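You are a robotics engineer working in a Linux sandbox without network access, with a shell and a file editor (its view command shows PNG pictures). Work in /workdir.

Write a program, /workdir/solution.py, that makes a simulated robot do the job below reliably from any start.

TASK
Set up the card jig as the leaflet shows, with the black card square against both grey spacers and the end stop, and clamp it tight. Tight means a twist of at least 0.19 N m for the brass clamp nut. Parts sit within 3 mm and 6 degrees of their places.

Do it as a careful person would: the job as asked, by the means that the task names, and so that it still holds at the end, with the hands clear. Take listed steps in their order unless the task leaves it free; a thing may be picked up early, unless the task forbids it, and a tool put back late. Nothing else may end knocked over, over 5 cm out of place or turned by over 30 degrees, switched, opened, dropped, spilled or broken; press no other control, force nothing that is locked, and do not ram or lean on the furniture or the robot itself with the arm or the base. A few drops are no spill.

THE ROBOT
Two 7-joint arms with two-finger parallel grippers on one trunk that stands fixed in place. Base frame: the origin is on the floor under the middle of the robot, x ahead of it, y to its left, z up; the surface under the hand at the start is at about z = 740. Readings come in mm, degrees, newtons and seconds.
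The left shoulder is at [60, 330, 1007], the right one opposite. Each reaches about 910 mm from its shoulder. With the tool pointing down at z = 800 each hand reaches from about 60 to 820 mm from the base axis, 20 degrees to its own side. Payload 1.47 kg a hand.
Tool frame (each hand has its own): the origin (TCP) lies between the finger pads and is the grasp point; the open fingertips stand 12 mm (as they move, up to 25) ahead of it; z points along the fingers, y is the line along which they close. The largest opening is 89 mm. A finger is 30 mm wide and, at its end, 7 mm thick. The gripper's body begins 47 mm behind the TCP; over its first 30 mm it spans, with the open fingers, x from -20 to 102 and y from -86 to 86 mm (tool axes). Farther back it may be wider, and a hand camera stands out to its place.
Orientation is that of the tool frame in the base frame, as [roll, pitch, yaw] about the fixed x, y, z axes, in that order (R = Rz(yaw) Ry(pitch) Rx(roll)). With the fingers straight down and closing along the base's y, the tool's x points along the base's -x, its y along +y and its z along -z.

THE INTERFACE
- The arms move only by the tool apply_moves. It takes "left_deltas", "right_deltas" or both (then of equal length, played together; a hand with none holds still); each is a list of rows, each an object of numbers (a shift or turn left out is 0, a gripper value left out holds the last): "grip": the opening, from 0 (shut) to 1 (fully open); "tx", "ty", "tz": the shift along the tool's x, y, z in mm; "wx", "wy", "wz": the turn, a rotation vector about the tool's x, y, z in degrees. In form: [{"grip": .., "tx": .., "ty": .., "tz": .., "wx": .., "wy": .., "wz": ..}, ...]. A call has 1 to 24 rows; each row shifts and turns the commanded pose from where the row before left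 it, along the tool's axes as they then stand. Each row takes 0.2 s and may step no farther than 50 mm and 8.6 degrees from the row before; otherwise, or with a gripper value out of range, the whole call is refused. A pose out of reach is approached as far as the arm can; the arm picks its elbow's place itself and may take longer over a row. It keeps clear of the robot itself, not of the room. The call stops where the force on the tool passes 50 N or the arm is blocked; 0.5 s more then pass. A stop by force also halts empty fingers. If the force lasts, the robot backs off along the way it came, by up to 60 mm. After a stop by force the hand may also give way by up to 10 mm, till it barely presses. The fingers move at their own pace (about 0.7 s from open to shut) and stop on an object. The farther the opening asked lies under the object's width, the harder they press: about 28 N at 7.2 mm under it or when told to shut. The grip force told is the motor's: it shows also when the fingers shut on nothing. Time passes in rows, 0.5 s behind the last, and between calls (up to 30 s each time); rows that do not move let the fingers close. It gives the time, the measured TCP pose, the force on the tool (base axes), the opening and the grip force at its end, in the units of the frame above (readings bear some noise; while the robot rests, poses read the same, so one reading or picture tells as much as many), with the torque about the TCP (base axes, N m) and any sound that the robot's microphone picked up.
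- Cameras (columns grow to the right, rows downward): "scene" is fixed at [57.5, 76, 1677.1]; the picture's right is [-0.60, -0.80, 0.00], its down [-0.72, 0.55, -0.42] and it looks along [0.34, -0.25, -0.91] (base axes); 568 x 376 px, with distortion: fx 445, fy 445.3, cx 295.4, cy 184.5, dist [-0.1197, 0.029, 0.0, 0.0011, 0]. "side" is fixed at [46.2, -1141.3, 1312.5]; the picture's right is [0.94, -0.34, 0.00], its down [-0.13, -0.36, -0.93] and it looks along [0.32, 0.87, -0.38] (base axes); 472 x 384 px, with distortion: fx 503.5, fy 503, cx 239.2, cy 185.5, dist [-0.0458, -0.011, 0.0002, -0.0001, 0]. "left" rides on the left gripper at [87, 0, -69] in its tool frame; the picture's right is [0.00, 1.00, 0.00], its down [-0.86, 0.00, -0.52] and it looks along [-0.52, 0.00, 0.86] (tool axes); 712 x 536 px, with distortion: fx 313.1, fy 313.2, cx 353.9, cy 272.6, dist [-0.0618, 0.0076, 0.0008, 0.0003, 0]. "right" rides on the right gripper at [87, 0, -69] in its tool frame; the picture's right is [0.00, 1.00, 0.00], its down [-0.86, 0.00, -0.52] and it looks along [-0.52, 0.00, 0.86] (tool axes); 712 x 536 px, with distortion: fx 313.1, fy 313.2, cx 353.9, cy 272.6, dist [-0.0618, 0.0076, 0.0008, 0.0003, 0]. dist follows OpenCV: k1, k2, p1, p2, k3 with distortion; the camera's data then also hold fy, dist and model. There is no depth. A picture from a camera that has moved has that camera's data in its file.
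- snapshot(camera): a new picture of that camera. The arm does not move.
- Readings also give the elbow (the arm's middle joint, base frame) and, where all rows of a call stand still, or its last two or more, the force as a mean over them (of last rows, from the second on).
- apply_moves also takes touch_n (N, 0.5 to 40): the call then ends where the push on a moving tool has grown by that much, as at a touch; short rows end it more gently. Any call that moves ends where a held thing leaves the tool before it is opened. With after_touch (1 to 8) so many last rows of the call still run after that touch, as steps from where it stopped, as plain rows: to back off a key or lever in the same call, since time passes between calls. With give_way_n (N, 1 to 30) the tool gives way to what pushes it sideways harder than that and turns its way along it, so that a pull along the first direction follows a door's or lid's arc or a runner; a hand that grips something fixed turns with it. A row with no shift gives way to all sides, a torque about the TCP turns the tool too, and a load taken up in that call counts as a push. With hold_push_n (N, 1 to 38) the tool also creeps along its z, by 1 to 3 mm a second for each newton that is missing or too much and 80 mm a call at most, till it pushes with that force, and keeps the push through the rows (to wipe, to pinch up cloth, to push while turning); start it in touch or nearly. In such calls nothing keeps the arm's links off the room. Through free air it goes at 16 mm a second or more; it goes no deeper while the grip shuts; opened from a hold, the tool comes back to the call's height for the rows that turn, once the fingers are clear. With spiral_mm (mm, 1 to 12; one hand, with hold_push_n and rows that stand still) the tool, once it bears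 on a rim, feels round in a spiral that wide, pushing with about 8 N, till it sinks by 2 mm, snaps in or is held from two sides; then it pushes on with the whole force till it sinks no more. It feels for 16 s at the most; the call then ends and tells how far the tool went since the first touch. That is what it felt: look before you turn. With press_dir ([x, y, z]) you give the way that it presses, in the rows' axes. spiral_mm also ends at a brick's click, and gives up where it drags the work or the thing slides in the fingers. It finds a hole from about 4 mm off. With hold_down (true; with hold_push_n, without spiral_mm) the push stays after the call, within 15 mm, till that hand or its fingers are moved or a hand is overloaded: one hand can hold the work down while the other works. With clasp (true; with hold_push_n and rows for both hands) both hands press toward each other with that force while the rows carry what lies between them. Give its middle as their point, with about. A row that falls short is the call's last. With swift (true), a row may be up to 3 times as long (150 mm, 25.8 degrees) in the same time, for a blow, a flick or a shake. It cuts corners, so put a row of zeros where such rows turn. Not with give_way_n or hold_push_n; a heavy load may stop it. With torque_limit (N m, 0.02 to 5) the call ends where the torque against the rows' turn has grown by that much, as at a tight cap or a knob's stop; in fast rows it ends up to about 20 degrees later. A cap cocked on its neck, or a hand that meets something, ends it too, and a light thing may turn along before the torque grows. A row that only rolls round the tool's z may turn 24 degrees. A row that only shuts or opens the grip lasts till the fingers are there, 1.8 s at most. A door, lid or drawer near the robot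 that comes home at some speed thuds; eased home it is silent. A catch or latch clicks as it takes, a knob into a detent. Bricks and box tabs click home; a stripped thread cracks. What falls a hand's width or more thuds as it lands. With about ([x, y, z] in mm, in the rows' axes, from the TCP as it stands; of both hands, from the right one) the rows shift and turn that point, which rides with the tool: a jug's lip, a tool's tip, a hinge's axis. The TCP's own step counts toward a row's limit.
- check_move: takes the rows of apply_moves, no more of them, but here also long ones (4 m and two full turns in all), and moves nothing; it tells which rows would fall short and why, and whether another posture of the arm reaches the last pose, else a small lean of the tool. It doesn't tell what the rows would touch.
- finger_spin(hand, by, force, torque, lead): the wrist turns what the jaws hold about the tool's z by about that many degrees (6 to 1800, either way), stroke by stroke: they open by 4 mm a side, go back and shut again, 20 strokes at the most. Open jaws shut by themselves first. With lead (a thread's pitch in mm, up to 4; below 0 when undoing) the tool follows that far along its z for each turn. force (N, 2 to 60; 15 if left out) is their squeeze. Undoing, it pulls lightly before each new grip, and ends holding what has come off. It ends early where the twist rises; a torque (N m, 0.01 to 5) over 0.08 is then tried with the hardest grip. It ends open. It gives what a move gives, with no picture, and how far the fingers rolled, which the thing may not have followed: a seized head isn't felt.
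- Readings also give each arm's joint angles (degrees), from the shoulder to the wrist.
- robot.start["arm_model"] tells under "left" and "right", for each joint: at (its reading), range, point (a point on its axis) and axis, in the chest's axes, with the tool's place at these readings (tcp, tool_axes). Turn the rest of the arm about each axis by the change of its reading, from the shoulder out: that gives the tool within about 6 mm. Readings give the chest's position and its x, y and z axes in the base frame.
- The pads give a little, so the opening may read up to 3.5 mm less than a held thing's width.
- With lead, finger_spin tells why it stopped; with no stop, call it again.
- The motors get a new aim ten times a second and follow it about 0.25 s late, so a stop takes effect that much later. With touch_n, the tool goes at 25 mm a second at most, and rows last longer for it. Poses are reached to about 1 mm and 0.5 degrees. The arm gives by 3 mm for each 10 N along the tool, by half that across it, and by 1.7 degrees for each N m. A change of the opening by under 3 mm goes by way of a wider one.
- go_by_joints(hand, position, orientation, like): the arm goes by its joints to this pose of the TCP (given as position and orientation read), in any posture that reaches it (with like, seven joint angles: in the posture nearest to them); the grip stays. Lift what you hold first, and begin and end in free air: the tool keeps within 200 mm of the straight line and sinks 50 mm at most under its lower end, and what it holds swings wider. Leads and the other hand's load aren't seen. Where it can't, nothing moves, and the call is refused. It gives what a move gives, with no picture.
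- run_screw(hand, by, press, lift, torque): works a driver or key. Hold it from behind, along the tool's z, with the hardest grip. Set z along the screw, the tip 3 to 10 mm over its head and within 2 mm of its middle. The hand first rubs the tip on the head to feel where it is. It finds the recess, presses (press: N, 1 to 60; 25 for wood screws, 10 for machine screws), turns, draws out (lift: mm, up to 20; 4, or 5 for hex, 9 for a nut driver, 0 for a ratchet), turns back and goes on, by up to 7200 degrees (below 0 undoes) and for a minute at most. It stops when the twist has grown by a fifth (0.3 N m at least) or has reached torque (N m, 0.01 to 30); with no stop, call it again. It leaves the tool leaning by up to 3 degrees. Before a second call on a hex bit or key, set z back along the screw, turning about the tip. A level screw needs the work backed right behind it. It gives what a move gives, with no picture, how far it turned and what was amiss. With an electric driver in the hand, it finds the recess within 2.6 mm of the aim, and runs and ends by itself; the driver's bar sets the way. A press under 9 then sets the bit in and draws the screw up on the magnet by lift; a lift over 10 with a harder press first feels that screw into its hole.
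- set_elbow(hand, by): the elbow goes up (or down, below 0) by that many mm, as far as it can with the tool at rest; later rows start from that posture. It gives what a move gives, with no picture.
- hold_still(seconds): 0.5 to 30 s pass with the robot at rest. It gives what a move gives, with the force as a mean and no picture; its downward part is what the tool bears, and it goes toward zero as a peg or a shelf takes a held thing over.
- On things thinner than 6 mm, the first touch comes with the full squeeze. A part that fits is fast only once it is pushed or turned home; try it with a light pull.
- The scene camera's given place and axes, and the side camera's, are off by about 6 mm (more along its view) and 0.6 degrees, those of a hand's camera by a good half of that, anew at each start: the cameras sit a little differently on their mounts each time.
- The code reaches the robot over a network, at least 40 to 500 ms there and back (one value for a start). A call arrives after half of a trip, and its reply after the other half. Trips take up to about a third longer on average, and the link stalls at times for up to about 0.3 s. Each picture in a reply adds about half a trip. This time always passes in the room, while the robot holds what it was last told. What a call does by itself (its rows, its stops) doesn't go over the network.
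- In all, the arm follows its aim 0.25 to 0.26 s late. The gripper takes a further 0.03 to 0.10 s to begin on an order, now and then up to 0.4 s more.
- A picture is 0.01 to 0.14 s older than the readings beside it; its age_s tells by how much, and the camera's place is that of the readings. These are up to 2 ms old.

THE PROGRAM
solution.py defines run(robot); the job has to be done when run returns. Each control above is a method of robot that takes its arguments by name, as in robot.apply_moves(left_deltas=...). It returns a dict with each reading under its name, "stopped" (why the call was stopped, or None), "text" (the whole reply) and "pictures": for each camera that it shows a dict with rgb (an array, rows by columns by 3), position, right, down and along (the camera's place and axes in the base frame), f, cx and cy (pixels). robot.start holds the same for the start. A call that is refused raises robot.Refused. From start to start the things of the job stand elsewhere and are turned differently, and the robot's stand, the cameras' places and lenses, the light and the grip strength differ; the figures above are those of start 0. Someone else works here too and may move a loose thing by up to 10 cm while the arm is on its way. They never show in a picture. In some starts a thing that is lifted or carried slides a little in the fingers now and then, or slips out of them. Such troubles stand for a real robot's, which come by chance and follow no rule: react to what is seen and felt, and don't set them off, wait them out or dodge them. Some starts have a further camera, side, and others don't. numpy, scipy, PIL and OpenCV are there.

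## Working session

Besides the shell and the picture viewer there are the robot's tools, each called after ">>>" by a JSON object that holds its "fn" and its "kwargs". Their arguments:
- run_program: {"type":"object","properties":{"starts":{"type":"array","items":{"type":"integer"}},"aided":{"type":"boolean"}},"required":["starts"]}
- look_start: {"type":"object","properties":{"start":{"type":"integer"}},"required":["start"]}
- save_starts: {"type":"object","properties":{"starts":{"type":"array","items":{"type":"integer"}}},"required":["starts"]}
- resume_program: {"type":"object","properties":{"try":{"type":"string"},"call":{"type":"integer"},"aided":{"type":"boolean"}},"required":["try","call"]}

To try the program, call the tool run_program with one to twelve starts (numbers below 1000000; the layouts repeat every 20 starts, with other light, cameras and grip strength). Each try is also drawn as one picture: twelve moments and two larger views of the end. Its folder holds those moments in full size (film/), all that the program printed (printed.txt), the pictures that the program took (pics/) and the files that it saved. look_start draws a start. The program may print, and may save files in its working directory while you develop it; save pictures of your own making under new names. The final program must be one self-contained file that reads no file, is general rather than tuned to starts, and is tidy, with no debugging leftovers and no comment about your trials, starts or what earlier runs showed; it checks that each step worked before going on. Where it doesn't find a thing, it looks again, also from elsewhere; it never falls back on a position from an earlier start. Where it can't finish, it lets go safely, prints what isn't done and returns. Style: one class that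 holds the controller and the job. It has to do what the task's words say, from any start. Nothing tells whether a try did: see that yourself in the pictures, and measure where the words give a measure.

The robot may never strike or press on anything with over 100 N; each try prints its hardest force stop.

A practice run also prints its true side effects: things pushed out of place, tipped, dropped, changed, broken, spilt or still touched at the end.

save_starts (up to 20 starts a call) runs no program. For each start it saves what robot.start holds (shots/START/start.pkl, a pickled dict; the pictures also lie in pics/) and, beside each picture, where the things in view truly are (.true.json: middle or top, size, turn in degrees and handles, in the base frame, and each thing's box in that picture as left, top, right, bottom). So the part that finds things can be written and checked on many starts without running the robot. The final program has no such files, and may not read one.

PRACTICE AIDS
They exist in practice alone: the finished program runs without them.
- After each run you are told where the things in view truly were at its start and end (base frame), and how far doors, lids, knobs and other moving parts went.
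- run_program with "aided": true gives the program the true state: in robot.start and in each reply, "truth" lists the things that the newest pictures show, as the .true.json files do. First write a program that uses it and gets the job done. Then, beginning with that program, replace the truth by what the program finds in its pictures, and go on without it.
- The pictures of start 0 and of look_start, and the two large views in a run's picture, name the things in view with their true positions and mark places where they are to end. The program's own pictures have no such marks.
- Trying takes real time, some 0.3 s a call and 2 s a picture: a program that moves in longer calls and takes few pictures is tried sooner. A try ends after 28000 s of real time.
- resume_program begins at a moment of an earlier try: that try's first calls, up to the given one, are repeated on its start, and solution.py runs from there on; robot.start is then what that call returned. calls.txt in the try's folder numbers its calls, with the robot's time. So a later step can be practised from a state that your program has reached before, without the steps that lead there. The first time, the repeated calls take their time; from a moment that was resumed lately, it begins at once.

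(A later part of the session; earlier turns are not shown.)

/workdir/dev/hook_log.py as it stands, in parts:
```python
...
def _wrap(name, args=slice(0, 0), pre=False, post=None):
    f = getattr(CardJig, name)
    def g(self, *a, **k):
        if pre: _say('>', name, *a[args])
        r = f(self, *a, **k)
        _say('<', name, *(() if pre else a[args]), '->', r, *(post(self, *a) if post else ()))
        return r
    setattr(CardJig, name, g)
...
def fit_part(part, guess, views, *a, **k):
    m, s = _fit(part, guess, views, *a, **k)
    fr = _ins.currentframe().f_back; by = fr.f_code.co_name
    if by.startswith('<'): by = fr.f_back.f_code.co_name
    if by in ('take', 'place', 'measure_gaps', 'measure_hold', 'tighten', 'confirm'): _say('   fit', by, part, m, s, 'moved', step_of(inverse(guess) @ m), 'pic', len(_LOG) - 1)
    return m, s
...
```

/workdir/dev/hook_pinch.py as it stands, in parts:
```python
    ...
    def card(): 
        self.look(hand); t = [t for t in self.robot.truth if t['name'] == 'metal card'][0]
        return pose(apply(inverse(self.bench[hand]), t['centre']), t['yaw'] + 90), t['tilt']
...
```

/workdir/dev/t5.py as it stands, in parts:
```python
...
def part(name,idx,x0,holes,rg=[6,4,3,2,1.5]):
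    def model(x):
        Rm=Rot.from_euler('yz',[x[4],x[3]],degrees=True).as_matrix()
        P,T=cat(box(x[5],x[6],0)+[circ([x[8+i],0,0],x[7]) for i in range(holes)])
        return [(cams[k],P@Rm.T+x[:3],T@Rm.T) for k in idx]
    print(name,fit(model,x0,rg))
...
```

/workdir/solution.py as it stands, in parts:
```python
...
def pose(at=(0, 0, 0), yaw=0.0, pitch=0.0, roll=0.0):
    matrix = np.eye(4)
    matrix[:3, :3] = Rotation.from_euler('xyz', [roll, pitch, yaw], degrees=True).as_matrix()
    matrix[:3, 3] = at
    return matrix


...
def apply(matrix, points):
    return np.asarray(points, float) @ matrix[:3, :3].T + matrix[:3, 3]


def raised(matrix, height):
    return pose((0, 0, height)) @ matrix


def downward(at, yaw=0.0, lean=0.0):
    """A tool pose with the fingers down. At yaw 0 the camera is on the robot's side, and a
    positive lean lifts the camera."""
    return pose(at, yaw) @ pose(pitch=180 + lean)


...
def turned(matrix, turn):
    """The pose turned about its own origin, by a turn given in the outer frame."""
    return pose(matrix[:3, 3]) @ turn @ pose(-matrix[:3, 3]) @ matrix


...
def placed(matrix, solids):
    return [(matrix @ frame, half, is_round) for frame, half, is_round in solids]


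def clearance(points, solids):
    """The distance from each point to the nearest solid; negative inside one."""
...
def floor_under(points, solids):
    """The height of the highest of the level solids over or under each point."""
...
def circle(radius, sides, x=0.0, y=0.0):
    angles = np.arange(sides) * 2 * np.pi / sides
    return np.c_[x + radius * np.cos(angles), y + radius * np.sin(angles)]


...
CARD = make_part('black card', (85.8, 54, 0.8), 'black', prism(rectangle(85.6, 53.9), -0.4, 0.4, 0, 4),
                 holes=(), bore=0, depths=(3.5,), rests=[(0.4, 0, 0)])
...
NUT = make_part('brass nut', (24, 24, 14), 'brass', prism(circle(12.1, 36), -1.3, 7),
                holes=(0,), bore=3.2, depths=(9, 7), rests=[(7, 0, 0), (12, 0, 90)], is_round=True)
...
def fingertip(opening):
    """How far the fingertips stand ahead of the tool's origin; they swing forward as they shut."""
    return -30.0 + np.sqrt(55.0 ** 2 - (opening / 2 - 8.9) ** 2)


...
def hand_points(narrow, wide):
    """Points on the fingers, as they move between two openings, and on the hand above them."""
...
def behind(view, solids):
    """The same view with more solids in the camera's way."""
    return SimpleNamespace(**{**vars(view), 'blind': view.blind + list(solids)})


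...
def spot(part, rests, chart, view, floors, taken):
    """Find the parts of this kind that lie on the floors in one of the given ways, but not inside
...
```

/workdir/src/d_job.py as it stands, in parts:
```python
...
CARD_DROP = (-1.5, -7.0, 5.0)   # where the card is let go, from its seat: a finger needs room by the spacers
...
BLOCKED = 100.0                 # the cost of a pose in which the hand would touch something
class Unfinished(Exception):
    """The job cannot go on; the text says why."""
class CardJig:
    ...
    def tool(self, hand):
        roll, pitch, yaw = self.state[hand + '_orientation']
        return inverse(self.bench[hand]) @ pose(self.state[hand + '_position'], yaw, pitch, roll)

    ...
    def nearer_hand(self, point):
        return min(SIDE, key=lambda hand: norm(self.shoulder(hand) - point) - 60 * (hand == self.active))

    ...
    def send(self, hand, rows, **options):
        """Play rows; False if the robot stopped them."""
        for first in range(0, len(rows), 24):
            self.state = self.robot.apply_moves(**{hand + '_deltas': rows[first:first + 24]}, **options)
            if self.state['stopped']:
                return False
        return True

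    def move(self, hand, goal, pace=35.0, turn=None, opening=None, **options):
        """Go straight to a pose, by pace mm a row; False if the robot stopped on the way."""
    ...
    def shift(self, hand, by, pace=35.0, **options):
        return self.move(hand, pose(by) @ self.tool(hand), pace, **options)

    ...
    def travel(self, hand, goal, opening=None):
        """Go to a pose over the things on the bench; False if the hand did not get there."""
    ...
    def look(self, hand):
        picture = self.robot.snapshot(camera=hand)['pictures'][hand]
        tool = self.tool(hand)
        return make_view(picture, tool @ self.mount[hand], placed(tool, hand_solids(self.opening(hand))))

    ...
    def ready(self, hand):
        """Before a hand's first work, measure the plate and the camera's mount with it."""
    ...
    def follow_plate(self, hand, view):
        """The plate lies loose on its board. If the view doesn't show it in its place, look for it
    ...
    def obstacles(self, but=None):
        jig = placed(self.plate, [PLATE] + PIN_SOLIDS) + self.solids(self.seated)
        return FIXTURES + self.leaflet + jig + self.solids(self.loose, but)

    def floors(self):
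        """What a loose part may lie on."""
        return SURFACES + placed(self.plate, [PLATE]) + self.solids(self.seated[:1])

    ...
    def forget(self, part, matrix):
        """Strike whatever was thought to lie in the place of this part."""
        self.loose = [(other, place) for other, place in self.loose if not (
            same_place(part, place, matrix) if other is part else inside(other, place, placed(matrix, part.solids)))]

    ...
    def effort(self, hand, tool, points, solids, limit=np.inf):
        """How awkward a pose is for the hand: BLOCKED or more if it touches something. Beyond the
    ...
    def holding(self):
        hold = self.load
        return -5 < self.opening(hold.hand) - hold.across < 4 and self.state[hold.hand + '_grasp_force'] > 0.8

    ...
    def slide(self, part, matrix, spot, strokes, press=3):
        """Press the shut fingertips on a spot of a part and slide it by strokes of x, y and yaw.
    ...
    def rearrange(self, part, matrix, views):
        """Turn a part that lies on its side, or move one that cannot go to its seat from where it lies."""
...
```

```bash
cd /workdir; sed -n 380,740p src/d_job.py
```

```text
            return [pose((*CARD_REST[0][:2, 3], 3), yaw) for yaw in (0, 180)]
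        frame, half, _ = BOARD
        places = ground_grid((-80, -170), (81, 171), BOARD_TOP, 10).reshape(-1, 3)
        standing = [solid for solid in self.obstacles(but) if solid[0][2, 3] + solid[1][2] > BOARD_TOP + 1]
        room = np.minimum(clearance(places + (0, 0, 4), standing), (half - np.abs(places - frame[:3, 3]))[:, :2].min(1))
        targets = []
        while not targets or room.max() > 38:
            place = places[room.argmax()]
            targets += [pose(place + (0, 0, 3), yaw) @ lie for yaw in range(0, 360, 30)]
            room[norm(places - place, axis=1) < 50] = 0
        return targets

    # ------------------------------------------------------------------ handling a part

    def holding(self):
        hold = self.load
        return -5 < self.opening(hold.hand) - hold.across < 4 and self.state[hold.hand + '_grasp_force'] > 0.8

    def take(self, hold, matrix, views):
        """Look once more from just above the part, then grip it; False if that failed."""
        part, hand = hold.part, self.ready(hold.hand)
        tool = matrix @ inverse(hold.held)
        self.misses.append((hand, tool))
        if not self.travel(hand, tool @ pose((0, 0, -32)), hold.across + 2 * hold.room):
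            return False
        others = self.solids(self.seated) + self.solids(self.loose, matrix)
        views = [behind(view, others) for view in views + [self.look(hand)]]
        seen, _ = fit_resting(part, matrix, views, self.floors())
        seen, support = fit_part(part, seen, views[-1:], (2, 2, 0.1, 0.1, 0.1, 2), (4, 2.5, 1.5))
        if support < 0.55:
            return False
        tool = seen @ inverse(hold.held)
        above = tool @ pose((0, 0, -16))
        if self.move(hand, above, 8, touch_n=6) and self.settle(hand, above, 0.8):
            self.move(hand, raised(tool, -5 * hold.pinch), 2, touch_n=3)
        if apart(self.tool(hand), tool) < 4.5:
            hold.held = inverse(self.tool(hand)) @ seen
            if hold.pinch:
                self.pinch_up(hand)
            else:
                self.grip(hand, 0)
            self.load = hold
            if self.holding():
                hold.held = squeezed(part, hold.held)
                self.misses.pop()
                self.forget(part, matrix)
                self.draw_clear(seen)
                return True
            self.load = None
            self.grip(hand, hold.across + 2 * hold.room)
        self.move(hand, self.tool(hand) @ pose((0, 0, -35)), 12)
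        return False

    def pinch_up(self, hand):
        """Close gently on a card, with the fingertips on the surface under it, and lift it off."""
        still = [{'tz': 0.0}] * 4
        self.send(hand, still + [{'grip': float(CARD.size[1] - 3) / FULL_OPENING}] + still, hold_push_n=3)
        self.shift(hand, (0, 0, 6), 2)

    def draw_clear(self, matrix):
        """Slide a gripped part out from under the card's overhang, so that lifting it leaves the card."""
        for card in [place for part, place in self.loose if part is CARD]:
            outline = apply(inverse(card) @ matrix, self.load.part.edges[:, :3])
            under = outline[(np.abs(outline[:, :2]) < CARD.size[:2] / 2 + 3).all(1) & (outline[:, 2] < 3)]
            if len(under):
                depths = CARD.size[:2] / 2 + 6 - np.abs(under[:, :2]).min(0)
                axis = depths.argmin()
                away = card[:2, axis] * np.sign(under[:, axis].mean())
                self.shift(self.load.hand, (*(away * depths[axis]), 0.5), 3, touch_n=15)

    def measure_hold(self, view):
        """See how the part sits in the fingers, as it may have slid; False if it is not seen there."""
        hold = self.load
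        tool = self.tool(hold.hand)
        slides = sorted(product((0, -4, 4), (0, 4, 8), (0, -12, 12)), key=lambda slide: np.abs(slide) @ (1, 1, 0.3))
        best, best_support = None, 0.35
        for x, z, pitch in slides:
            guess = pose((x, 0, z)) @ turned(hold.held, pose(pitch=pitch))
            matrix, support = fit_part(hold.part, tool @ guess, [view], (3, 0.7, 1.5, 0.3, 2.5, 0.3), axes=tool)
            if support > best_support + 0.1:
                best, best_support = matrix, support
            if best_support > 0.75:
                break
        if best is not None:
            hold.held = inverse(tool) @ best
        return best is not None

    def carry(self, height):
        """Bring the held part to this height over its target, and look at it. Gives the view, or
        None if the part is lost or cannot get there."""
        hold = self.load
        if self.travel(hold.hand, raised(hold.target, height) @ inverse(hold.held)) and self.holding():
            view = self.look(hold.hand)
            if self.measure_hold(view):
                return view
        return None

    def line_up(self, height):
        """Bring the held part to this height over its seat, wherever the plate now is; False if that failed."""
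        view = self.carry(height)
        if view and self.follow_plate(self.load.hand, view):
            view = self.holding() and self.carry(height)
        return bool(view)

    def let_go(self):
        """Open the fingers and draw them back. Gives the part's pose as it was let go."""
        hold, self.load = self.load, None
        matrix = self.tool(hold.hand) @ hold.held
        self.grip(hold.hand, hold.across + 5)
        self.move(hold.hand, self.tool(hold.hand) @ pose((0, 0, -35)), 8)
        return matrix

    def set_down(self):
        """Put the held part down at its target on the board, to be taken anew."""
        hold = self.load
        self.carry(12)
        if self.holding():
            self.shift(hold.hand, (0, 0, hold.target[2, 3] - (self.tool(hold.hand) @ hold.held)[2, 3] - 10), 2, touch_n=3)
        self.release()

    def release(self):
        """Let go of a part that is not at its seat, or of nothing if it has slipped out."""
        part = self.load.part
        matrix = self.let_go()
        matrix[2, 3] = max(floor_under(matrix[None, :3, 3], self.floors())[0], TABLE_TOP) + part.size[2] / 2
        self.loose.append((part, matrix))

    def give_up_hold(self):
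        """Be rid of the held part safely after a failed move."""
        hold = self.load
        if self.holding():
            lie = nearest_rest(hold.part, self.tool(hold.hand) @ hold.held)
            hold.target, _ = self.best_target(hold, self.free_places(hold.part, lie), self.obstacles())
            self.set_down()
        else:
            print(f'The {hold.part.name} slipped out of the fingers.')
            self.release()

    def slide(self, part, matrix, spot, strokes, press=3):
        """Press the shut fingertips on a spot of a part and slide it by strokes of x, y and yaw.
        Where the part is held up, the fingertips slip on over it."""
        hand = self.ready(self.nearer_hand(spot))
        heights = apply(matrix, part.edges[:, :3])[:, 2]
        points, solids = hand_points(0, 0), self.obstacles(matrix)
        touches = [downward((*spot[:2], heights.max() + fingertip(0)), yaw) for yaw in range(0, 360, 30)]
        touch = min(touches, key=lambda tool: self.effort(hand, tool, points, solids))
        if self.travel(hand, raised(touch, 14), opening=1):
            self.shift(hand, (0, 0, -20 - np.ptp(heights)), 2, touch_n=2)
            for x, y, yaw in strokes:
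                self.move(hand, pose((x, y, 0)) @ turned(self.tool(hand), pose(yaw=yaw)), 1, hold_push_n=press)
            self.shift(hand, (0, 0, 25), 4)

    def slide_clear(self, part, matrix):
        """Slide a part that the fingers cannot get at to where it has more room."""
        outline = apply(matrix, part.edges[::3, :3])
        spot, floor = (matrix @ part.solids[0][0])[:3, 3], outline[:, 2].min()
        standing = [solid for solid in self.obstacles(matrix) if solid[0][2, 3] + solid[1][2] > floor + 3]

        def merit(way):
            room = np.array([clearance(outline + share * way, standing).min() for share in np.linspace(0, 1, 9)])
            ground = floor_under(spot + way + np.c_[circle(20, 8), np.zeros(8)], self.floors()).min()
            return min(room[-1], 16) + 10 * (room.min() - room[0]) - 0.1 * norm(way) + min(0, ground - floor + 3)

        way = max((np.r_[way, 0] for length in (15, 30) for way in circle(length, 24)), key=merit)
        self.slide(part, matrix, spot, [way], press=4)
        self.forget(part, matrix)
        self.loose.append((part, pose(way) @ matrix))

    def rearrange(self, part, matrix, views):
        """Turn a part that lies on its side, or move one that cannot go to its seat from where it lies."""
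        lie, hold = nearest_rest(part, matrix), None
        if lie is not part.rests[0]:
            targets = [target for tipped in tippings(part, lie) for target in self.free_places(part, tipped, matrix)]
            hold = self.plan(part, matrix, targets, 'righting')
        hold = hold or self.plan(part, matrix, self.free_places(part, lie, matrix), 'moving')
        if not hold:
            self.push_clear(part, matrix)
        elif self.take(hold, matrix, views):
            self.set_down()

    # ------------------------------------------------------------------ the steps

    def push_on_pins(self, step):
        """Lower the held part on to its pins; False if it did not go on."""
        hold = self.load
        hand = hold.hand
        for _ in range(3):
            if not self.line_up(step.rise + 10):
                return False
            goal = hold.target @ inverse(hold.held)
            if clearance(apply(goal, hand_points(hold.across, hold.across)), self.obstacles()).min() < -2:
                return False
            above = raised(goal, step.rise + 2.5)
            if self.move(hand, above, 3, touch_n=10) and self.settle(hand, above, 0.4):
                self.shift(hand, (0, 0, goal[2, 3] - self.tool(hand)[2, 3] - 3), 1.5, touch_n=9)
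            if self.holding() and self.tool(hand)[2, 3] - goal[2, 3] > step.home:
                down = -self.tool(hand)[2, :3]
                self.send(hand, [{'tz': 0.0}] * 2, hold_push_n=12, spiral_mm=4, press_dir=down.tolist())
            if self.holding() and self.tool(hand)[2, 3] - goal[2, 3] < step.home:
                return True
        return False

    def lay_card(self, step):
        """Lower the held card on to the riser, a little short of the spacers and the end stop."""
        hold = self.load
        if not self.line_up(12):
            return False
        goal = hold.target @ inverse(hold.held)
        if self.move(hold.hand, raised(goal, 3), 3, touch_n=5) and self.settle(hold.hand, raised(goal, 3), 0.4):
            self.shift(hold.hand, (0, 0, -12), 1, touch_n=2.5)
        return self.holding() and self.tool(hold.hand)[2, 3] - goal[2, 3] < 1

    def slide_card_home(self, card):
        """Slide a card that has come down askew on the riser to where it would have been laid;
        False if too little of it is over the riser for that."""
        seat = self.plate @ STEPS[CARD_STEP].seat
        spot = apply(seat, np.clip(apply(inverse(seat), card[:3, 3]), (-20, -14, 0), (20, 10, 0)))
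        on_card = apply(inverse(card), spot) * (1, 1, 0)
        turn = wrap(2 * step_of(inverse(card) @ seat)[5]) / 2
        if (np.abs(on_card[:2]) > CARD.size[:2] / 2 - 4).any() or abs(turn) > 50:
            return False
        home = pose((*seat[:2, 3] + np.array(CARD_DROP[:2]) - (2, 0), 0), turn) @ pose(-card[:3, 3] * (1, 1, 0))
        self.slide(CARD, card, spot, [(*(apply(home, spot) - spot)[:2], turn)])
        self.forget(CARD, card)
        self.loose.append((CARD, seat))
        return True

    def is_seated(self, step, matrix):
        """Whether a pose is that of the step's part on its pins, or of the card on the riser."""
        error = inverse(self.plate @ step.seat) @ matrix
        turn = 0 if step.part.is_round else abs(step_of(error)[5])
        turn = min(turn, 180 - turn) if step.part.symmetric else turn
        if step.part is CARD:
            return norm(error[:2, 3]) < 12 and abs(error[2, 3]) < 1.5 and tilt(matrix) < 2.5 and turn < 8
        return norm(error[:2, 3]) < 2.5 and -2 < error[2, 3] < step.home and tilt(matrix) < 5 and turn < 4

    def place(self, step):
        """Get the step's part to its seat, whatever happens to it on the way."""
        part = step.part
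        turns = range(0, 360, 15) if part.is_round else (0, 180) if part.symmetric else (0,)
        seats = [pose(CARD_DROP if part is CARD else (0, 0, 0)) @ step.seat @ pose(yaw=turn) for turn in turns]
        for _ in range(12):
            matrix, views = self.locate(part)
            if self.is_seated(step, matrix):
                self.forget(part, matrix)
                return matrix
            if part is CARD and self.slide_card_home(matrix):
                continue
            upright = nearest_rest(part, matrix) is part.rests[0]
            hold = self.plan(part, matrix, [self.plate @ seat for seat in seats], 'seating') if upright else None
            if not hold:
                self.rearrange(part, matrix, views)
            elif self.take(hold, matrix, views):
                if not (self.lay_card if part is CARD else self.push_on_pins)(step):
                    self.give_up_hold()
                    continue
                matrix = self.let_go()
                view = behind(self.look(hold.hand), self.solids(self.seated))
                matrix[2, 3] = matrix[2, 3] if part is NUT else step.seat[2, 3]
                matrix, support = fit_part(part, matrix, [view], (1.5, 1.5, 1.5, 0.5, 0.5, 2))
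                if support > 0.55 and self.is_seated(step, matrix):
                    return matrix
                self.loose.append((part, matrix))
        raise Unfinished(f'the {part.name} could not be put in its place')

    def measure_gaps(self):
        """Look at the card on the riser. Gives its gaps to the spacers and the end stop."""
        hand = self.ready(self.nearer_hand(np.zeros(3)))
        for turn in (25, 60, 100):
            view = self.look_at(hand, self.plate[:3, 3], 160, turn)
            self.follow_plate(hand, view)
            view = behind(view, self.solids(self.seated[CARD_STEP + 1:]))
            for i, (part, matrix) in enumerate(self.seated[1:CARD_STEP + 1], 1):
                matrix, support = fit_part(part, matrix, [view], (3, 3, 0.2, 0.1, 0.1, 3), (10, 6, 3, 1.5))
                if part is CARD and support < 0.8:
                    matrix, support = fit_resting(part, matrix, [view], self.floors())
                if support > 0.55:
                    self.seated[i] = part, matrix
                    if part is CARD:
                        return card_gaps(matrix, self.seated)
        raise Unfinished('the card is no longer seen on the riser')

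    def square_card(self):
        """Slide the card up to the spacers, along them to the end stop, and against the spacers
        again, till it is seen to touch all three. An edge that lies on one of them is drawn off first."""
        for press in (3, 4, 6, 8):
            gaps = self.measure_gaps()
            if CARD_OVERLAP < min(gaps) and max(gaps) < CARD_GAP:
                return
            card, seat = self.seated[CARD_STEP][1], self.plate @ STEPS[CARD_STEP].seat
            x, y, _ = seat[:3, 3] - card[:3, 3]
            strokes = [(0, y + 3, 0), (x + 3, 1.5, 0), (0, 3, 0)]
            if min(gaps) < CARD_OVERLAP:
                strokes = [(x - 4, y - 5, 0), (0, 8, 0), (7, 1.5, 0), (0, 3, 0)]
            self.slide(CARD, card, card[:3, 3] + (0, 1, 0), strokes, press)
            self.seated[CARD_STEP] = CARD, seat
        self.check_card()

    def check_card(self):
        gaps = self.measure_gaps()
        if min(gaps) < CARD_OVERLAP or max(gaps) > 2 * CARD_GAP:
            raise Unfinished('the card is not square against the spacers and the end stop')

    def tighten(self):
        """Run the nut down its stud and tighten it."""
        seat = self.plate @ STEPS[-1].seat
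        hand = self.ready(self.nearer_hand(seat[:3, 3]))
        yaw = self.bearing(hand, seat[:3, 3]) + SIDE[hand] * 180 + 75
        height = self.seated[-1][1][2, 3]
        for _ in range(3):
            tool = downward((*seat[:2, 3], height - 2 + fingertip(NUT.size[0])), yaw)
            tight = False
            if self.travel(hand, raised(tool, 22), NUT.size[0] + 12) and self.settle(hand, raised(tool, 22), 0.5):
                self.move(hand, tool, 3, touch_n=5)
                self.settle(hand, tool, 0.5)
                for _ in range(6):
                    self.state = self.robot.finger_spin(hand=hand, by=1800, lead=1.0, torque=NUT_TORQUE)
                    if self.state['stopped']:
                        tight = 'torque asked for' in self.state['stopped']
                        break
                self.grip(hand, NUT.size[0] + 14)
                self.shift(hand, (0, 0, 35), 8)
            view = self.look(hand)
            self.follow_plate(hand, view)
            seat = self.plate @ STEPS[-1].seat
            fits = [fit_part(NUT, raised(seat, rise), [view], (0.6, 0.6, 3, 0.1, 0.1, 0.1)) for rise in (0, 3, 6)]
            nut, support = max(fits, key=lambda fit: fit[1])
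            height = nut[2, 3] if support > 0.5 else seat[2, 3] + 1
            self.seated[-1] = NUT, raised(seat, height - seat[2, 3])
            if tight and support > 0.5 and height < seat[2, 3] + 2:
                return
        raise Unfinished('the nut is not tight')

    def run(self):
        try:
            self.find_plate()
            self.ready('right')
            for step in STEPS:
                matrix = self.place(step)
                self.seated.append((step.part, matrix if step.part in (CARD, NUT) else self.plate @ step.seat))
                print(f'The {step.part.name} is in its place.')
                if step.part in (CARD, NUT):
                    self.square_card()
            self.tighten()
            self.check_card()
            print('The card is square and clamped tight.')
        except (Unfinished, self.robot.Refused) as problem:
            if self.load:
                self.give_up_hold()
            left = [step.part.name for step in STEPS[len(self.seated):]] + ['clamping']
            print(f'Not finished: {problem}. Still to do: {", ".join(left)}.')
        if self.active:
            self.park(self.active)


def run(robot):
    CardJig(robot).run()
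```

```bash
cd /workdir; cat dev/build.sh dev/hook_log.py dev/hook_drop.py dev/bench.py dev/b2.sh dev/bv.py dev/l.sh dev/common.py
```

```text
#!/bin/sh
cd /workdir; cat src/*.py > solution.py; for h in "$@"; do cat dev/hook_$h.py >> solution.py; done; python -m py_compile solution.py


# ---- dev logging
import pickle as _pk, inspect as _ins, time as _time
np.set_printoptions(suppress=True, precision=1, linewidth=220)
_LOG = []; _J = []
_OUT = open('log.txt', 'w'); _print = print; _LAST = ['']
def print(*a):
    _print(*a, file=_OUT, flush=True)
    if not str(a[0]).startswith(('[', '  ')) and 'is in its place' not in str(a[0]): _print(*a)
_PN = {'end stop': STOP, 'toe clamp': CLAMP, 'brass clamp nut': NUT, 'riser block': RISER, 'metal card': CARD, 'grey spacer': SPACER}
def _f(x):
    if isinstance(x, Part): return x.name
    if isinstance(x, np.ndarray) and x.shape == (4, 4):
        return str(np.r_[x[:3, 3], Rotation.from_matrix(x[:3, :3]).as_euler('xyz', degrees=True)])
    if isinstance(x, SimpleNamespace):
        if hasattr(x, 'image'): return 'view'
        if hasattr(x, 'seat'): return 'step ' + x.part.name
        return '{' + ' '.join(f'{k}={_f(v)}' for k, v in vars(x).items()) + '}'
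    if isinstance(x, (float, np.floating)): return f'{x:.2f}'
    if isinstance(x, (list, tuple)):
        return '(' + ', '.join(_f(v) for v in x[:8]) + (f'..{len(x)}' if len(x) > 8 else '') + ')'
    return str(x)
def _say(*a):
    j = _J[0]
    print(f"[{j.state['time_s']:.0f} c{j.robot.n}]", *[_f(x) for x in a])
class _Spy:
    def __init__(s, r): s._r = r; s.n = 0; s.start = r.start; s.Refused = r.Refused; s.truth = r.start.get('truth')
    def __getattr__(s, k):
        f = getattr(s._r, k)
        def g(**kw):
            r = f(**kw); s.n += 1
            if k == 'snapshot': s.truth = r.get('truth'); s.pic = r['pictures'][kw['camera']]
            else:
                if k == 'go_by_joints': print('      call', s.n, k, kw['hand'], _J[0].state[kw['hand'] + '_joint angles'], '->', r[kw['hand'] + '_joint angles'])
                extra = {a: (b[:70] if isinstance(b, str) else b) for a, b in r.items() if not a.startswith(("stopped in", 'left', 'right', 'chest', 'truth', 'text', 'time', 'pictures')) and b}
                extra.update({a: b for a, b in r.items() if 'short' in a})
                if extra:
                    h = _J[0].active or 'right'
                    print(f'      call {s.n} {k}', [f.function for f in _ins.stack()[2:5]], extra, 'F', r[h + '_contact_force'], 'w', r[h + '_width'])
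            return r
        return g
_look = CardJig.look
def _look2(self, hand):
    v = _look(self, hand)
    _LOG.append(dict(hand=hand, call=self.robot.n, by=[f.function for f in _ins.stack()[1:5]], pic=self.robot.pic, truth=self.robot.truth, tool=self.tool(hand), jig=self.bench[hand].copy(),
                     mount=self.mount[hand].copy(), w=self.opening(hand), cal=hand in self.white, nseated=len(self.seated),
                     plate=self.plate.copy(), load=(self.load.part.name, self.load.held.copy()) if self.load else None))
    return v
CardJig.look = _look2
def _wrap(name, args=slice(0, 0), pre=False, post=None):
    f = getattr(CardJig, name)
    def g(self, *a, **k):
        if pre: _say('>', name, *a[args])
        r = f(self, *a, **k)
        _say('<', name, *(() if pre else a[args]), '->', r, *(post(self, *a) if post else ()))
        return r
    setattr(CardJig, name, g)
_wrap('plan', slice(0, 2)); _wrap('inspect', slice(0, 2)); _wrap('take', post=lambda s, h, *a: ('held', h.held, 'w', s.opening(h.hand)))
_wrap('measure_hold', post=lambda s, v: (s.load.held, 'pic', len(_LOG) - 1)); _wrap('let_go'); _wrap('push_on_pins', post=lambda s, st: (s.tool(s.load.hand) @ s.load.held,))
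_wrap('lay_card', post=lambda s, st: (s.tool(s.load.hand) @ s.load.held,)); _wrap('rearrange', slice(0, 2), True); _wrap('give_up_hold', pre=True)
_wrap('scan', post=lambda s, *a: ('pic', len(_LOG) - 1, [(p.name[-6:], m[:3, 3]) for p, m in s.loose]))
_wrap('is_seated', slice(0, 2)); _wrap('tighten', post=lambda s: (s.seated[-1],))
_travel = CardJig.travel
def _travel2(self, hand, goal, opening=None):
    r = _travel(self, hand, goal, opening)
    if not r: _say('!! travel failed', hand, goal, 'at', self.tool(hand), self.state[hand + '_joint angles'], 'stretch', self.stretch(hand, goal), 'wrist', self.wrist_turn(hand, goal))
    return r
CardJig.travel = _travel2
_fit = fit_part
def fit_part(part, guess, views, *a, **k):
    m, s = _fit(part, guess, views, *a, **k)
    fr = _ins.currentframe().f_back; by = fr.f_code.co_name
    if by.startswith('<'): by = fr.f_back.f_code.co_name
    if by in ('take', 'place', 'measure_gaps', 'measure_hold', 'tighten', 'confirm'): _say('   fit', by, part, m, s, 'moved', step_of(inverse(guess) @ m), 'pic', len(_LOG) - 1)
    return m, s
_gaps = card_gaps
def card_gaps(*a):
    r = _gaps(*a); _say('   gaps', r); return r
_cal = fit_plate
def fit_plate(*a, **k):
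    r = _cal(*a, **k); _say('   calibrate' if k else '   plate', r if k else r[1:]); return r
_leaf = find_leaflet
def find_leaflet(*a):
    r = _leaf(*a); _say('   leaflet', r[0][0]); return r
def _summary(job):
    return f'SUMMARY seated {len(job.seated)} plate {_f(job.plate)}'
def run(robot):
    job = CardJig(_Spy(robot)); _J.append(job); t0 = _time.time()
    try: job.run()
    finally:
        _say('end; real', _time.time() - t0, 'cpu', _time.process_time(), 'pictures', len(_LOG))
        print(_summary(job))
        _pk.dump(dict(log=_LOG, jig=job.bench, mount=job.mount, leaflet=job.leaflet), open('log.pkl', 'wb'))
_wrap('slide', slice(0, 4), True)


# ---- dev: let each part go once, at a random moment of its carry
_rng = np.random.default_rng()
_DROP = {'left': {}, 'which': None}
_send = CardJig.send
def _send2(self, hand, rows, **options):
    by = [f.function for f in _ins.stack()[1:9]]
    key = len(self.seated)
    if self.load and 'carry' in by and 'set_down' not in by and (_DROP['which'] is None or self.load.part in _DROP['which']):
        left = _DROP['left'].setdefault(key, int(_rng.integers(3, 17)))
        if left is not None and left < len(rows):
            _DROP['left'][key] = None
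            rows = [dict(r) for r in rows[:left + 3]]
            rows[left]['grip'] = min(1.0, (self.load.across + 12) / FULL_OPENING)
            _send(self, hand, rows, **options)
            _say('DROPPED', self.load.part, self.tool(hand) @ self.load.held)
            _send(self, hand, [{'grip': 0.0}])
            return False
        if left is not None: _DROP['left'][key] = left - len(rows)
    return _send(self, hand, rows, **options)
CardJig.send = _send2
# bench.py half|all [pattern]: detector on the saved cases
exec(open('/workdir/dev/common.py').read())
files=sorted(glob.glob('/workdir/dev/bench/'+(sys.argv[2] if len(sys.argv)>2 else '*')+'.pkl'))
if sys.argv[1]!='all': files=files[int(sys.argv[1])::2]
res={}; T=0
for f in files:
    c=pickle.load(open(f,'rb')); part=PN[c['name']]; v=make_view(c['pic'],c['camera'],c['blind'])
    seated=[s for st in STEPS[:c['nseated']] for s in placed(c['plate']@st.seat,st.part.solids)]
    t0=time.time()
    found=survey([part],part,v,c['white'],0.9*v.camera[2,3],SURFACES+placed(c['plate'],[PLATE])+seated[:1],POSTS+NEIGHBOURS+c['leaflet']+seated)
    T+=time.time()-t0
    hit=[any(norm(m[:2,3]-t[0][:2])<7 and abs(tilt(m)-min(t[1],180-t[1]))<17 for p,m in found) for t in c['vis']]
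    false=[m for p,m in found if not any(norm(m[:2,3]-t[0][:2])<7 and abs(tilt(m)-min(t[1],180-t[1]))<17 for t in c['all'])]
    r=res.setdefault((c['name'],c['odd']),[0,0,0]); r[0]+=sum(hit); r[1]+=len(hit); r[2]+=len(false)
    if not all(hit) or false: print(f.split('/')[-1][:-4],'MISS' if not all(hit) else '',[(t[0].round(),t[1]) for t,h in zip(c['vis'],hit) if not h],'FALSE' if false else '',[(m[:3,3].round(),round(np.degrees(np.arccos(np.clip(m[2,2],-1,1))))) for m in false],flush=True)
print(res,round(T/len(files),1),'s')
#!/bin/sh
cd /workdir; export OMP_NUM_THREADS=1 OPENBLAS_NUM_THREADS=1
python dev/bench.py 0 "${1:-*}" > dev/o0 2>&1 & python dev/bench.py 1 "${1:-*}" > dev/o1 2>&1; wait
cat dev/o0 dev/o1 | sed 's/array//g;s/  */ /g;s/np.float64//g' | sort | cut -c1-${2:-420}
# bv.py case... : show why the detector does what it does on a bench case
exec(open('/workdir/dev/common.py').read())
ims=[];labs=[]
for a in sys.argv[1:]:
    f=glob.glob(f'/workdir/dev/bench/*{a}*.pkl')[0]
    c=pickle.load(open(f,'rb')); part=PN[c['name']]; v=make_view(c['pic'],c['camera'],c['blind']); t=c['vis'][-1]
    seated=[s for st in STEPS[:c['nseated']] for s in placed(c['plate']@st.seat,st.part.solids)]
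    tried=[]; _l=likeness
    def likeness(p,m,vv,w):
        r=_l(p,m,vv,w); tried.append((r,m)); return r
    survey([part],part,v,c['white'],0.9*v.camera[2,3],SURFACES+placed(c['plate'],[PLATE])+seated[:1],POSTS+NEIGHBOURS+c['leaflet']+seated)
    likeness=_l
    near=sorted([x for x in tried if norm(x[1][:2,3]-t[0][:2])<14],key=lambda x:-x[0])
    print(a,t,len(tried),len(near),[(round(float(r),2),m[:3,3].round(),round(np.degrees(np.arccos(np.clip(m[2,2],-1,1))))) for r,m in near[:3]])
    ims.append(crop(v,near[0][1] if near else pose(t[0]),part,n=300,dots=bool(near))); labs.append(a)
montage(ims,'/workdir/dev/o.png',4,1.0,labs)
#!/bin/sh
grep -v "< scan\|fit measure_hold\|is_seated.*False\|   plate \|changed by as mu\|< let_go" /workdir/runs/$1/log.txt | sed 's/  */ /g' | cut -c1-${2:-210}
import sys,pickle,time,json,glob
for f in ('a_geometry','b_vision','c_detect'): exec(open(f'/workdir/src/{f}.py').read())
np.set_printoptions(suppress=True,precision=2,linewidth=170)
PN = {'end stop': STOP, 'toe clamp': CLAMP, 'brass clamp nut': NUT, 'riser block': RISER, 'metal card': CARD, 'grey spacer': SPACER}
SURVEY=sorted(glob.glob('/workdir/runs/00[67]_start*'))
def load(run): return pickle.load(open(run+'/log.pkl','rb'))
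def view_of(D,e,jig=None,mount=None):
    h=e['hand']; jig=D['jig'][h] if jig is None else jig; mount=D['mount'][h] if mount is None else mount
    tool=inverse(jig)@e['jig']@e['tool']
    return make_view(e['pic'],tool@mount,placed(tool,hand_solids(e['w'])))
def montage(ims,out,cols,sc=1.0,labels=None):
    o=[]
    for i,im in enumerate(ims):
        im=cv2.resize(np.ascontiguousarray(np.clip(im,0,255).astype(np.uint8)[::-1,::-1,::-1]),None,fx=sc,fy=sc,interpolation=cv2.INTER_CUBIC if sc>1 else cv2.INTER_AREA)
        if labels: cv2.putText(im,str(labels[i]),(5,15),0,0.5,(0,0,255),1)
        o.append(im)
    while len(o)%cols: o.append(o[0]*0)
    cv2.imwrite(out,np.vstack([np.hstack(o[i:i+cols]) for i in range(0,len(o),cols)]))
def true_pose(part, t):
    if part is CLAMP: return pose(t['centre'], t['yaw'], -t['tilt'] if t['tilt'] < 45 else 0, 90 if t['tilt'] > 45 else 0)
    return pose(t['centre'], t['yaw'] + (90 if part in (RISER, CARD) else 0))
def crop(v,m,p,half=None,n=260,dots=True):
    half=half or p.size[0]*0.5+16
    c=project(v,m[:3,3]); d=norm(v.camera[:3,3]-m[:3,3]); r=half*313/d
    gx,gy=np.meshgrid(np.linspace(-r,r,n),np.linspace(-r,r,n))
    im=np.clip(sample(v,np.dstack([gx+c[0],gy+c[1]])),0,255).astype(np.uint8).copy()
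    E=showing(p,m,v)
    if dots and len(E):
        for q,w in zip(project(v,apply(m,E[:,:3])),evidence(p,m,v)[0]):
            u=(q-c+r)/(2*r)*(n-1); cv2.circle(im,(int(u[0]+.5),int(u[1]+.5)),1,(0,255,0) if w>.5 else (255,0,0),-1)
    return im
```

```bash
cd /workdir; python - <<'EOF'
import re
p='src/d_job.py'; s=open(p).read()
a=s.index("    def slide(self, part, matrix, spot, strokes, press=3):")
b=s.index("    def rearrange(self")
new='''    def push_clear(self, part, matrix):
        """With the shut fingers, push a part that they cannot get round to where it has more room."""
        outline = apply(matrix, part.edges[::3, :3])
        middle, floor = outline.mean(0), outline[:, 2].min()
        hand = self.ready(self.nearer_hand(middle))
        points, solids = hand_points(0, 0), self.obstacles(matrix)
        standing = [solid for solid in solids if solid[0][2, 3] + solid[1][2] > floor + 3]
        pushes = []
        for yaw, turn, lift in product(range(0, 360, 15), range(0, 360, 90), (1, np.ptp(outline[:, 2]) * 0.6)):
            way = pose(yaw=yaw)[:3, 0]
            back = ((middle - outline) @ way).max() + (11 if turn % 180 else 18)
            start = downward((*(middle - back * way)[:2], floor + lift + fingertip(0)), yaw + turn)
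            room = [clearance(outline + along * way, standing).min() for along in range(0, 26, 5)]
            ground = floor_under(middle + 25 * way + np.c_[circle(20, 8), np.zeros(8)], self.floors()).min()
            cost = 10 * (room[0] - min(room)) - min(room[-1], 16) + max(0, floor - 3 - ground) + 0.3 * lift
            cost += max(self.effort(hand, pose(along * way) @ raised(start, 1), points, solids) for along in (0, 14, 28))
            pushes.append((cost, start, way))
        cost, start, way = min(pushes, key=lambda push: push[0])
        if cost > BLOCKED - 16:
            raise Unfinished(f'the fingers cannot get at the {part.name}')
        if self.travel(hand, raised(start, 30), opening=1):
            self.move(hand, raised(start, -1.5 * (part is CARD)), 2, touch_n=2)
            self.shift(hand, 28 * way, 2, touch_n=6)
            self.shift(hand, (0, 0, 30) - 3 * way, 4)
        self.forget(part, matrix)
        self.loose.append((part, pose(25 * way) @ matrix))

'''
s=s[:a]+new+s[b:]
old='''            if self.holding() and self.tool(hand)[2, 3] - goal[2, 3] > step.home:
                down = -self.tool(hand)[2, :3]
                self.send(hand, [{'tz': 0.0}] * 2, hold_push_n=12, spiral_mm=4, press_dir=down.tolist())
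'''
new='''            for feeling in ({}, {'spiral_mm': 4}):
                if self.holding() and self.tool(hand)[2, 3] - goal[2, 3] > step.home:
                    down = -self.tool(hand)[2, :3]
                    self.send(hand, [{'tz': 0.0}] * 3, hold_push_n=12, press_dir=down.tolist(), **feeling)
'''
assert old in s; s=s.replace(old,new)
old='''    def slide_card_home(self, card):'''
new='''    def slide_card(self, card, spot, strokes, press=3):
        """Press the shut fingertips on a spot of the card and slide it by strokes of x, y and yaw.
        Where the card is held up, the fingertips slip on over it."""
        hand = self.ready(self.nearer_hand(spot))
        heights = apply(card, CARD.edges[:, :3])[:, 2]
        points, solids = hand_points(0, 0), self.obstacles(card)
        touches = [downward((*spot[:2], heights.max() + fingertip(0)), yaw) for yaw in range(0, 360, 30)]
        touch = min(touches, key=lambda tool: self.effort(hand, tool, points, solids))
        if self.travel(hand, raised(touch, 14), opening=1):
            self.shift(hand, (0, 0, -20 - np.ptp(heights)), 2, touch_n=2)
            for x, y, yaw in strokes:
                self.move(hand, pose((x, y, 0)) @ turned(self.tool(hand), pose(yaw=yaw)), 1, hold_push_n=press)
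            self.shift(hand, (0, 0, 25), 4)

    def slide_card_home(self, card):'''
assert old in s; s=s.replace(old,new)
s=s.replace("self.slide(CARD, card, spot,","self.slide_card(card, spot,").replace("self.slide(CARD, card, card[:3, 3]","self.slide_card(card, card[:3, 3]")
old='''                view = behind(self.look(hold.hand), self.solids(self.seated))
                matrix[2, 3] = matrix[2, 3] if part is NUT else step.seat[2, 3]
                matrix, support = fit_part(part, matrix, [view], (1.5, 1.5, 1.5, 0.5, 0.5, 2))
'''
new='''                matrix[2, 3] = matrix[2, 3] if part is NUT else step.seat[2, 3]
                view = behind(self.look(hold.hand), self.solids(self.seated))
                self.follow_plate(hold.hand, behind(view, placed(matrix, part.solids)))
                matrix, support = fit_part(part, matrix, [view], (1.5, 1.5, 1.5, 0.5, 0.5, 2))
'''
assert old in s; s=s.replace(old,new)
old='''        seats = [pose(CARD_DROP if part is CARD else (0, 0, 0)) @ step.seat @ pose(yaw=turn) for turn in turns]
'''
assert old in s
open(p,'w').write(s)
p='dev/hook_log.py'; s=open(p).read()
s=s.replace("_wrap('slide', slice(0, 4), True)","_wrap('slide_card', slice(0, 4), True); _wrap('push_clear', slice(0, 2), True)")
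s=s.replace("_wrap('plan', slice(0, 2))","_wrap('plan', slice(0, 4, 1))")
open(p,'w').write(s)
EOF
sed -i "s/_wrap('plan', slice(0, 4, 1))/_wrap('plan', slice(1, 4, 2))/" dev/hook_log.py
sh dev/build.sh log && python -m pyflakes solution.py; cat dev/offline.py | head -50
```

```text
exec(open('/workdir/dev/common.py').read()); exec(open('/workdir/src/d_job.py').read())
def f6(m): return np.r_[m[:3,3],Rotation.from_matrix(m[:3,:3]).as_euler('xyz',degrees=True)].round(1)
def offline(run,n,loose=()):
    D=load('/workdir/runs/'+run); j=CardJig(SimpleNamespace(start={}))
    j.bench=D['jig']; j.mount=D['mount']; j.leaflet=D['leaflet']; j.active='right'
    j.white={h:find_white(view_of(D,[x for x in D['log'] if x['hand']==h][0])) for h in SIDE if any(x['hand']==h for x in D['log'])}
    j.seated=[(s.part,s.seat) for s in STEPS[:n]]; j.loose=list(loose)
    return j,D
def show(h): print({k:(f6(v) if isinstance(v,np.ndarray) else getattr(v,'name',v)) for k,v in vars(h).items()})
python3.13: No module named pyflakes
```

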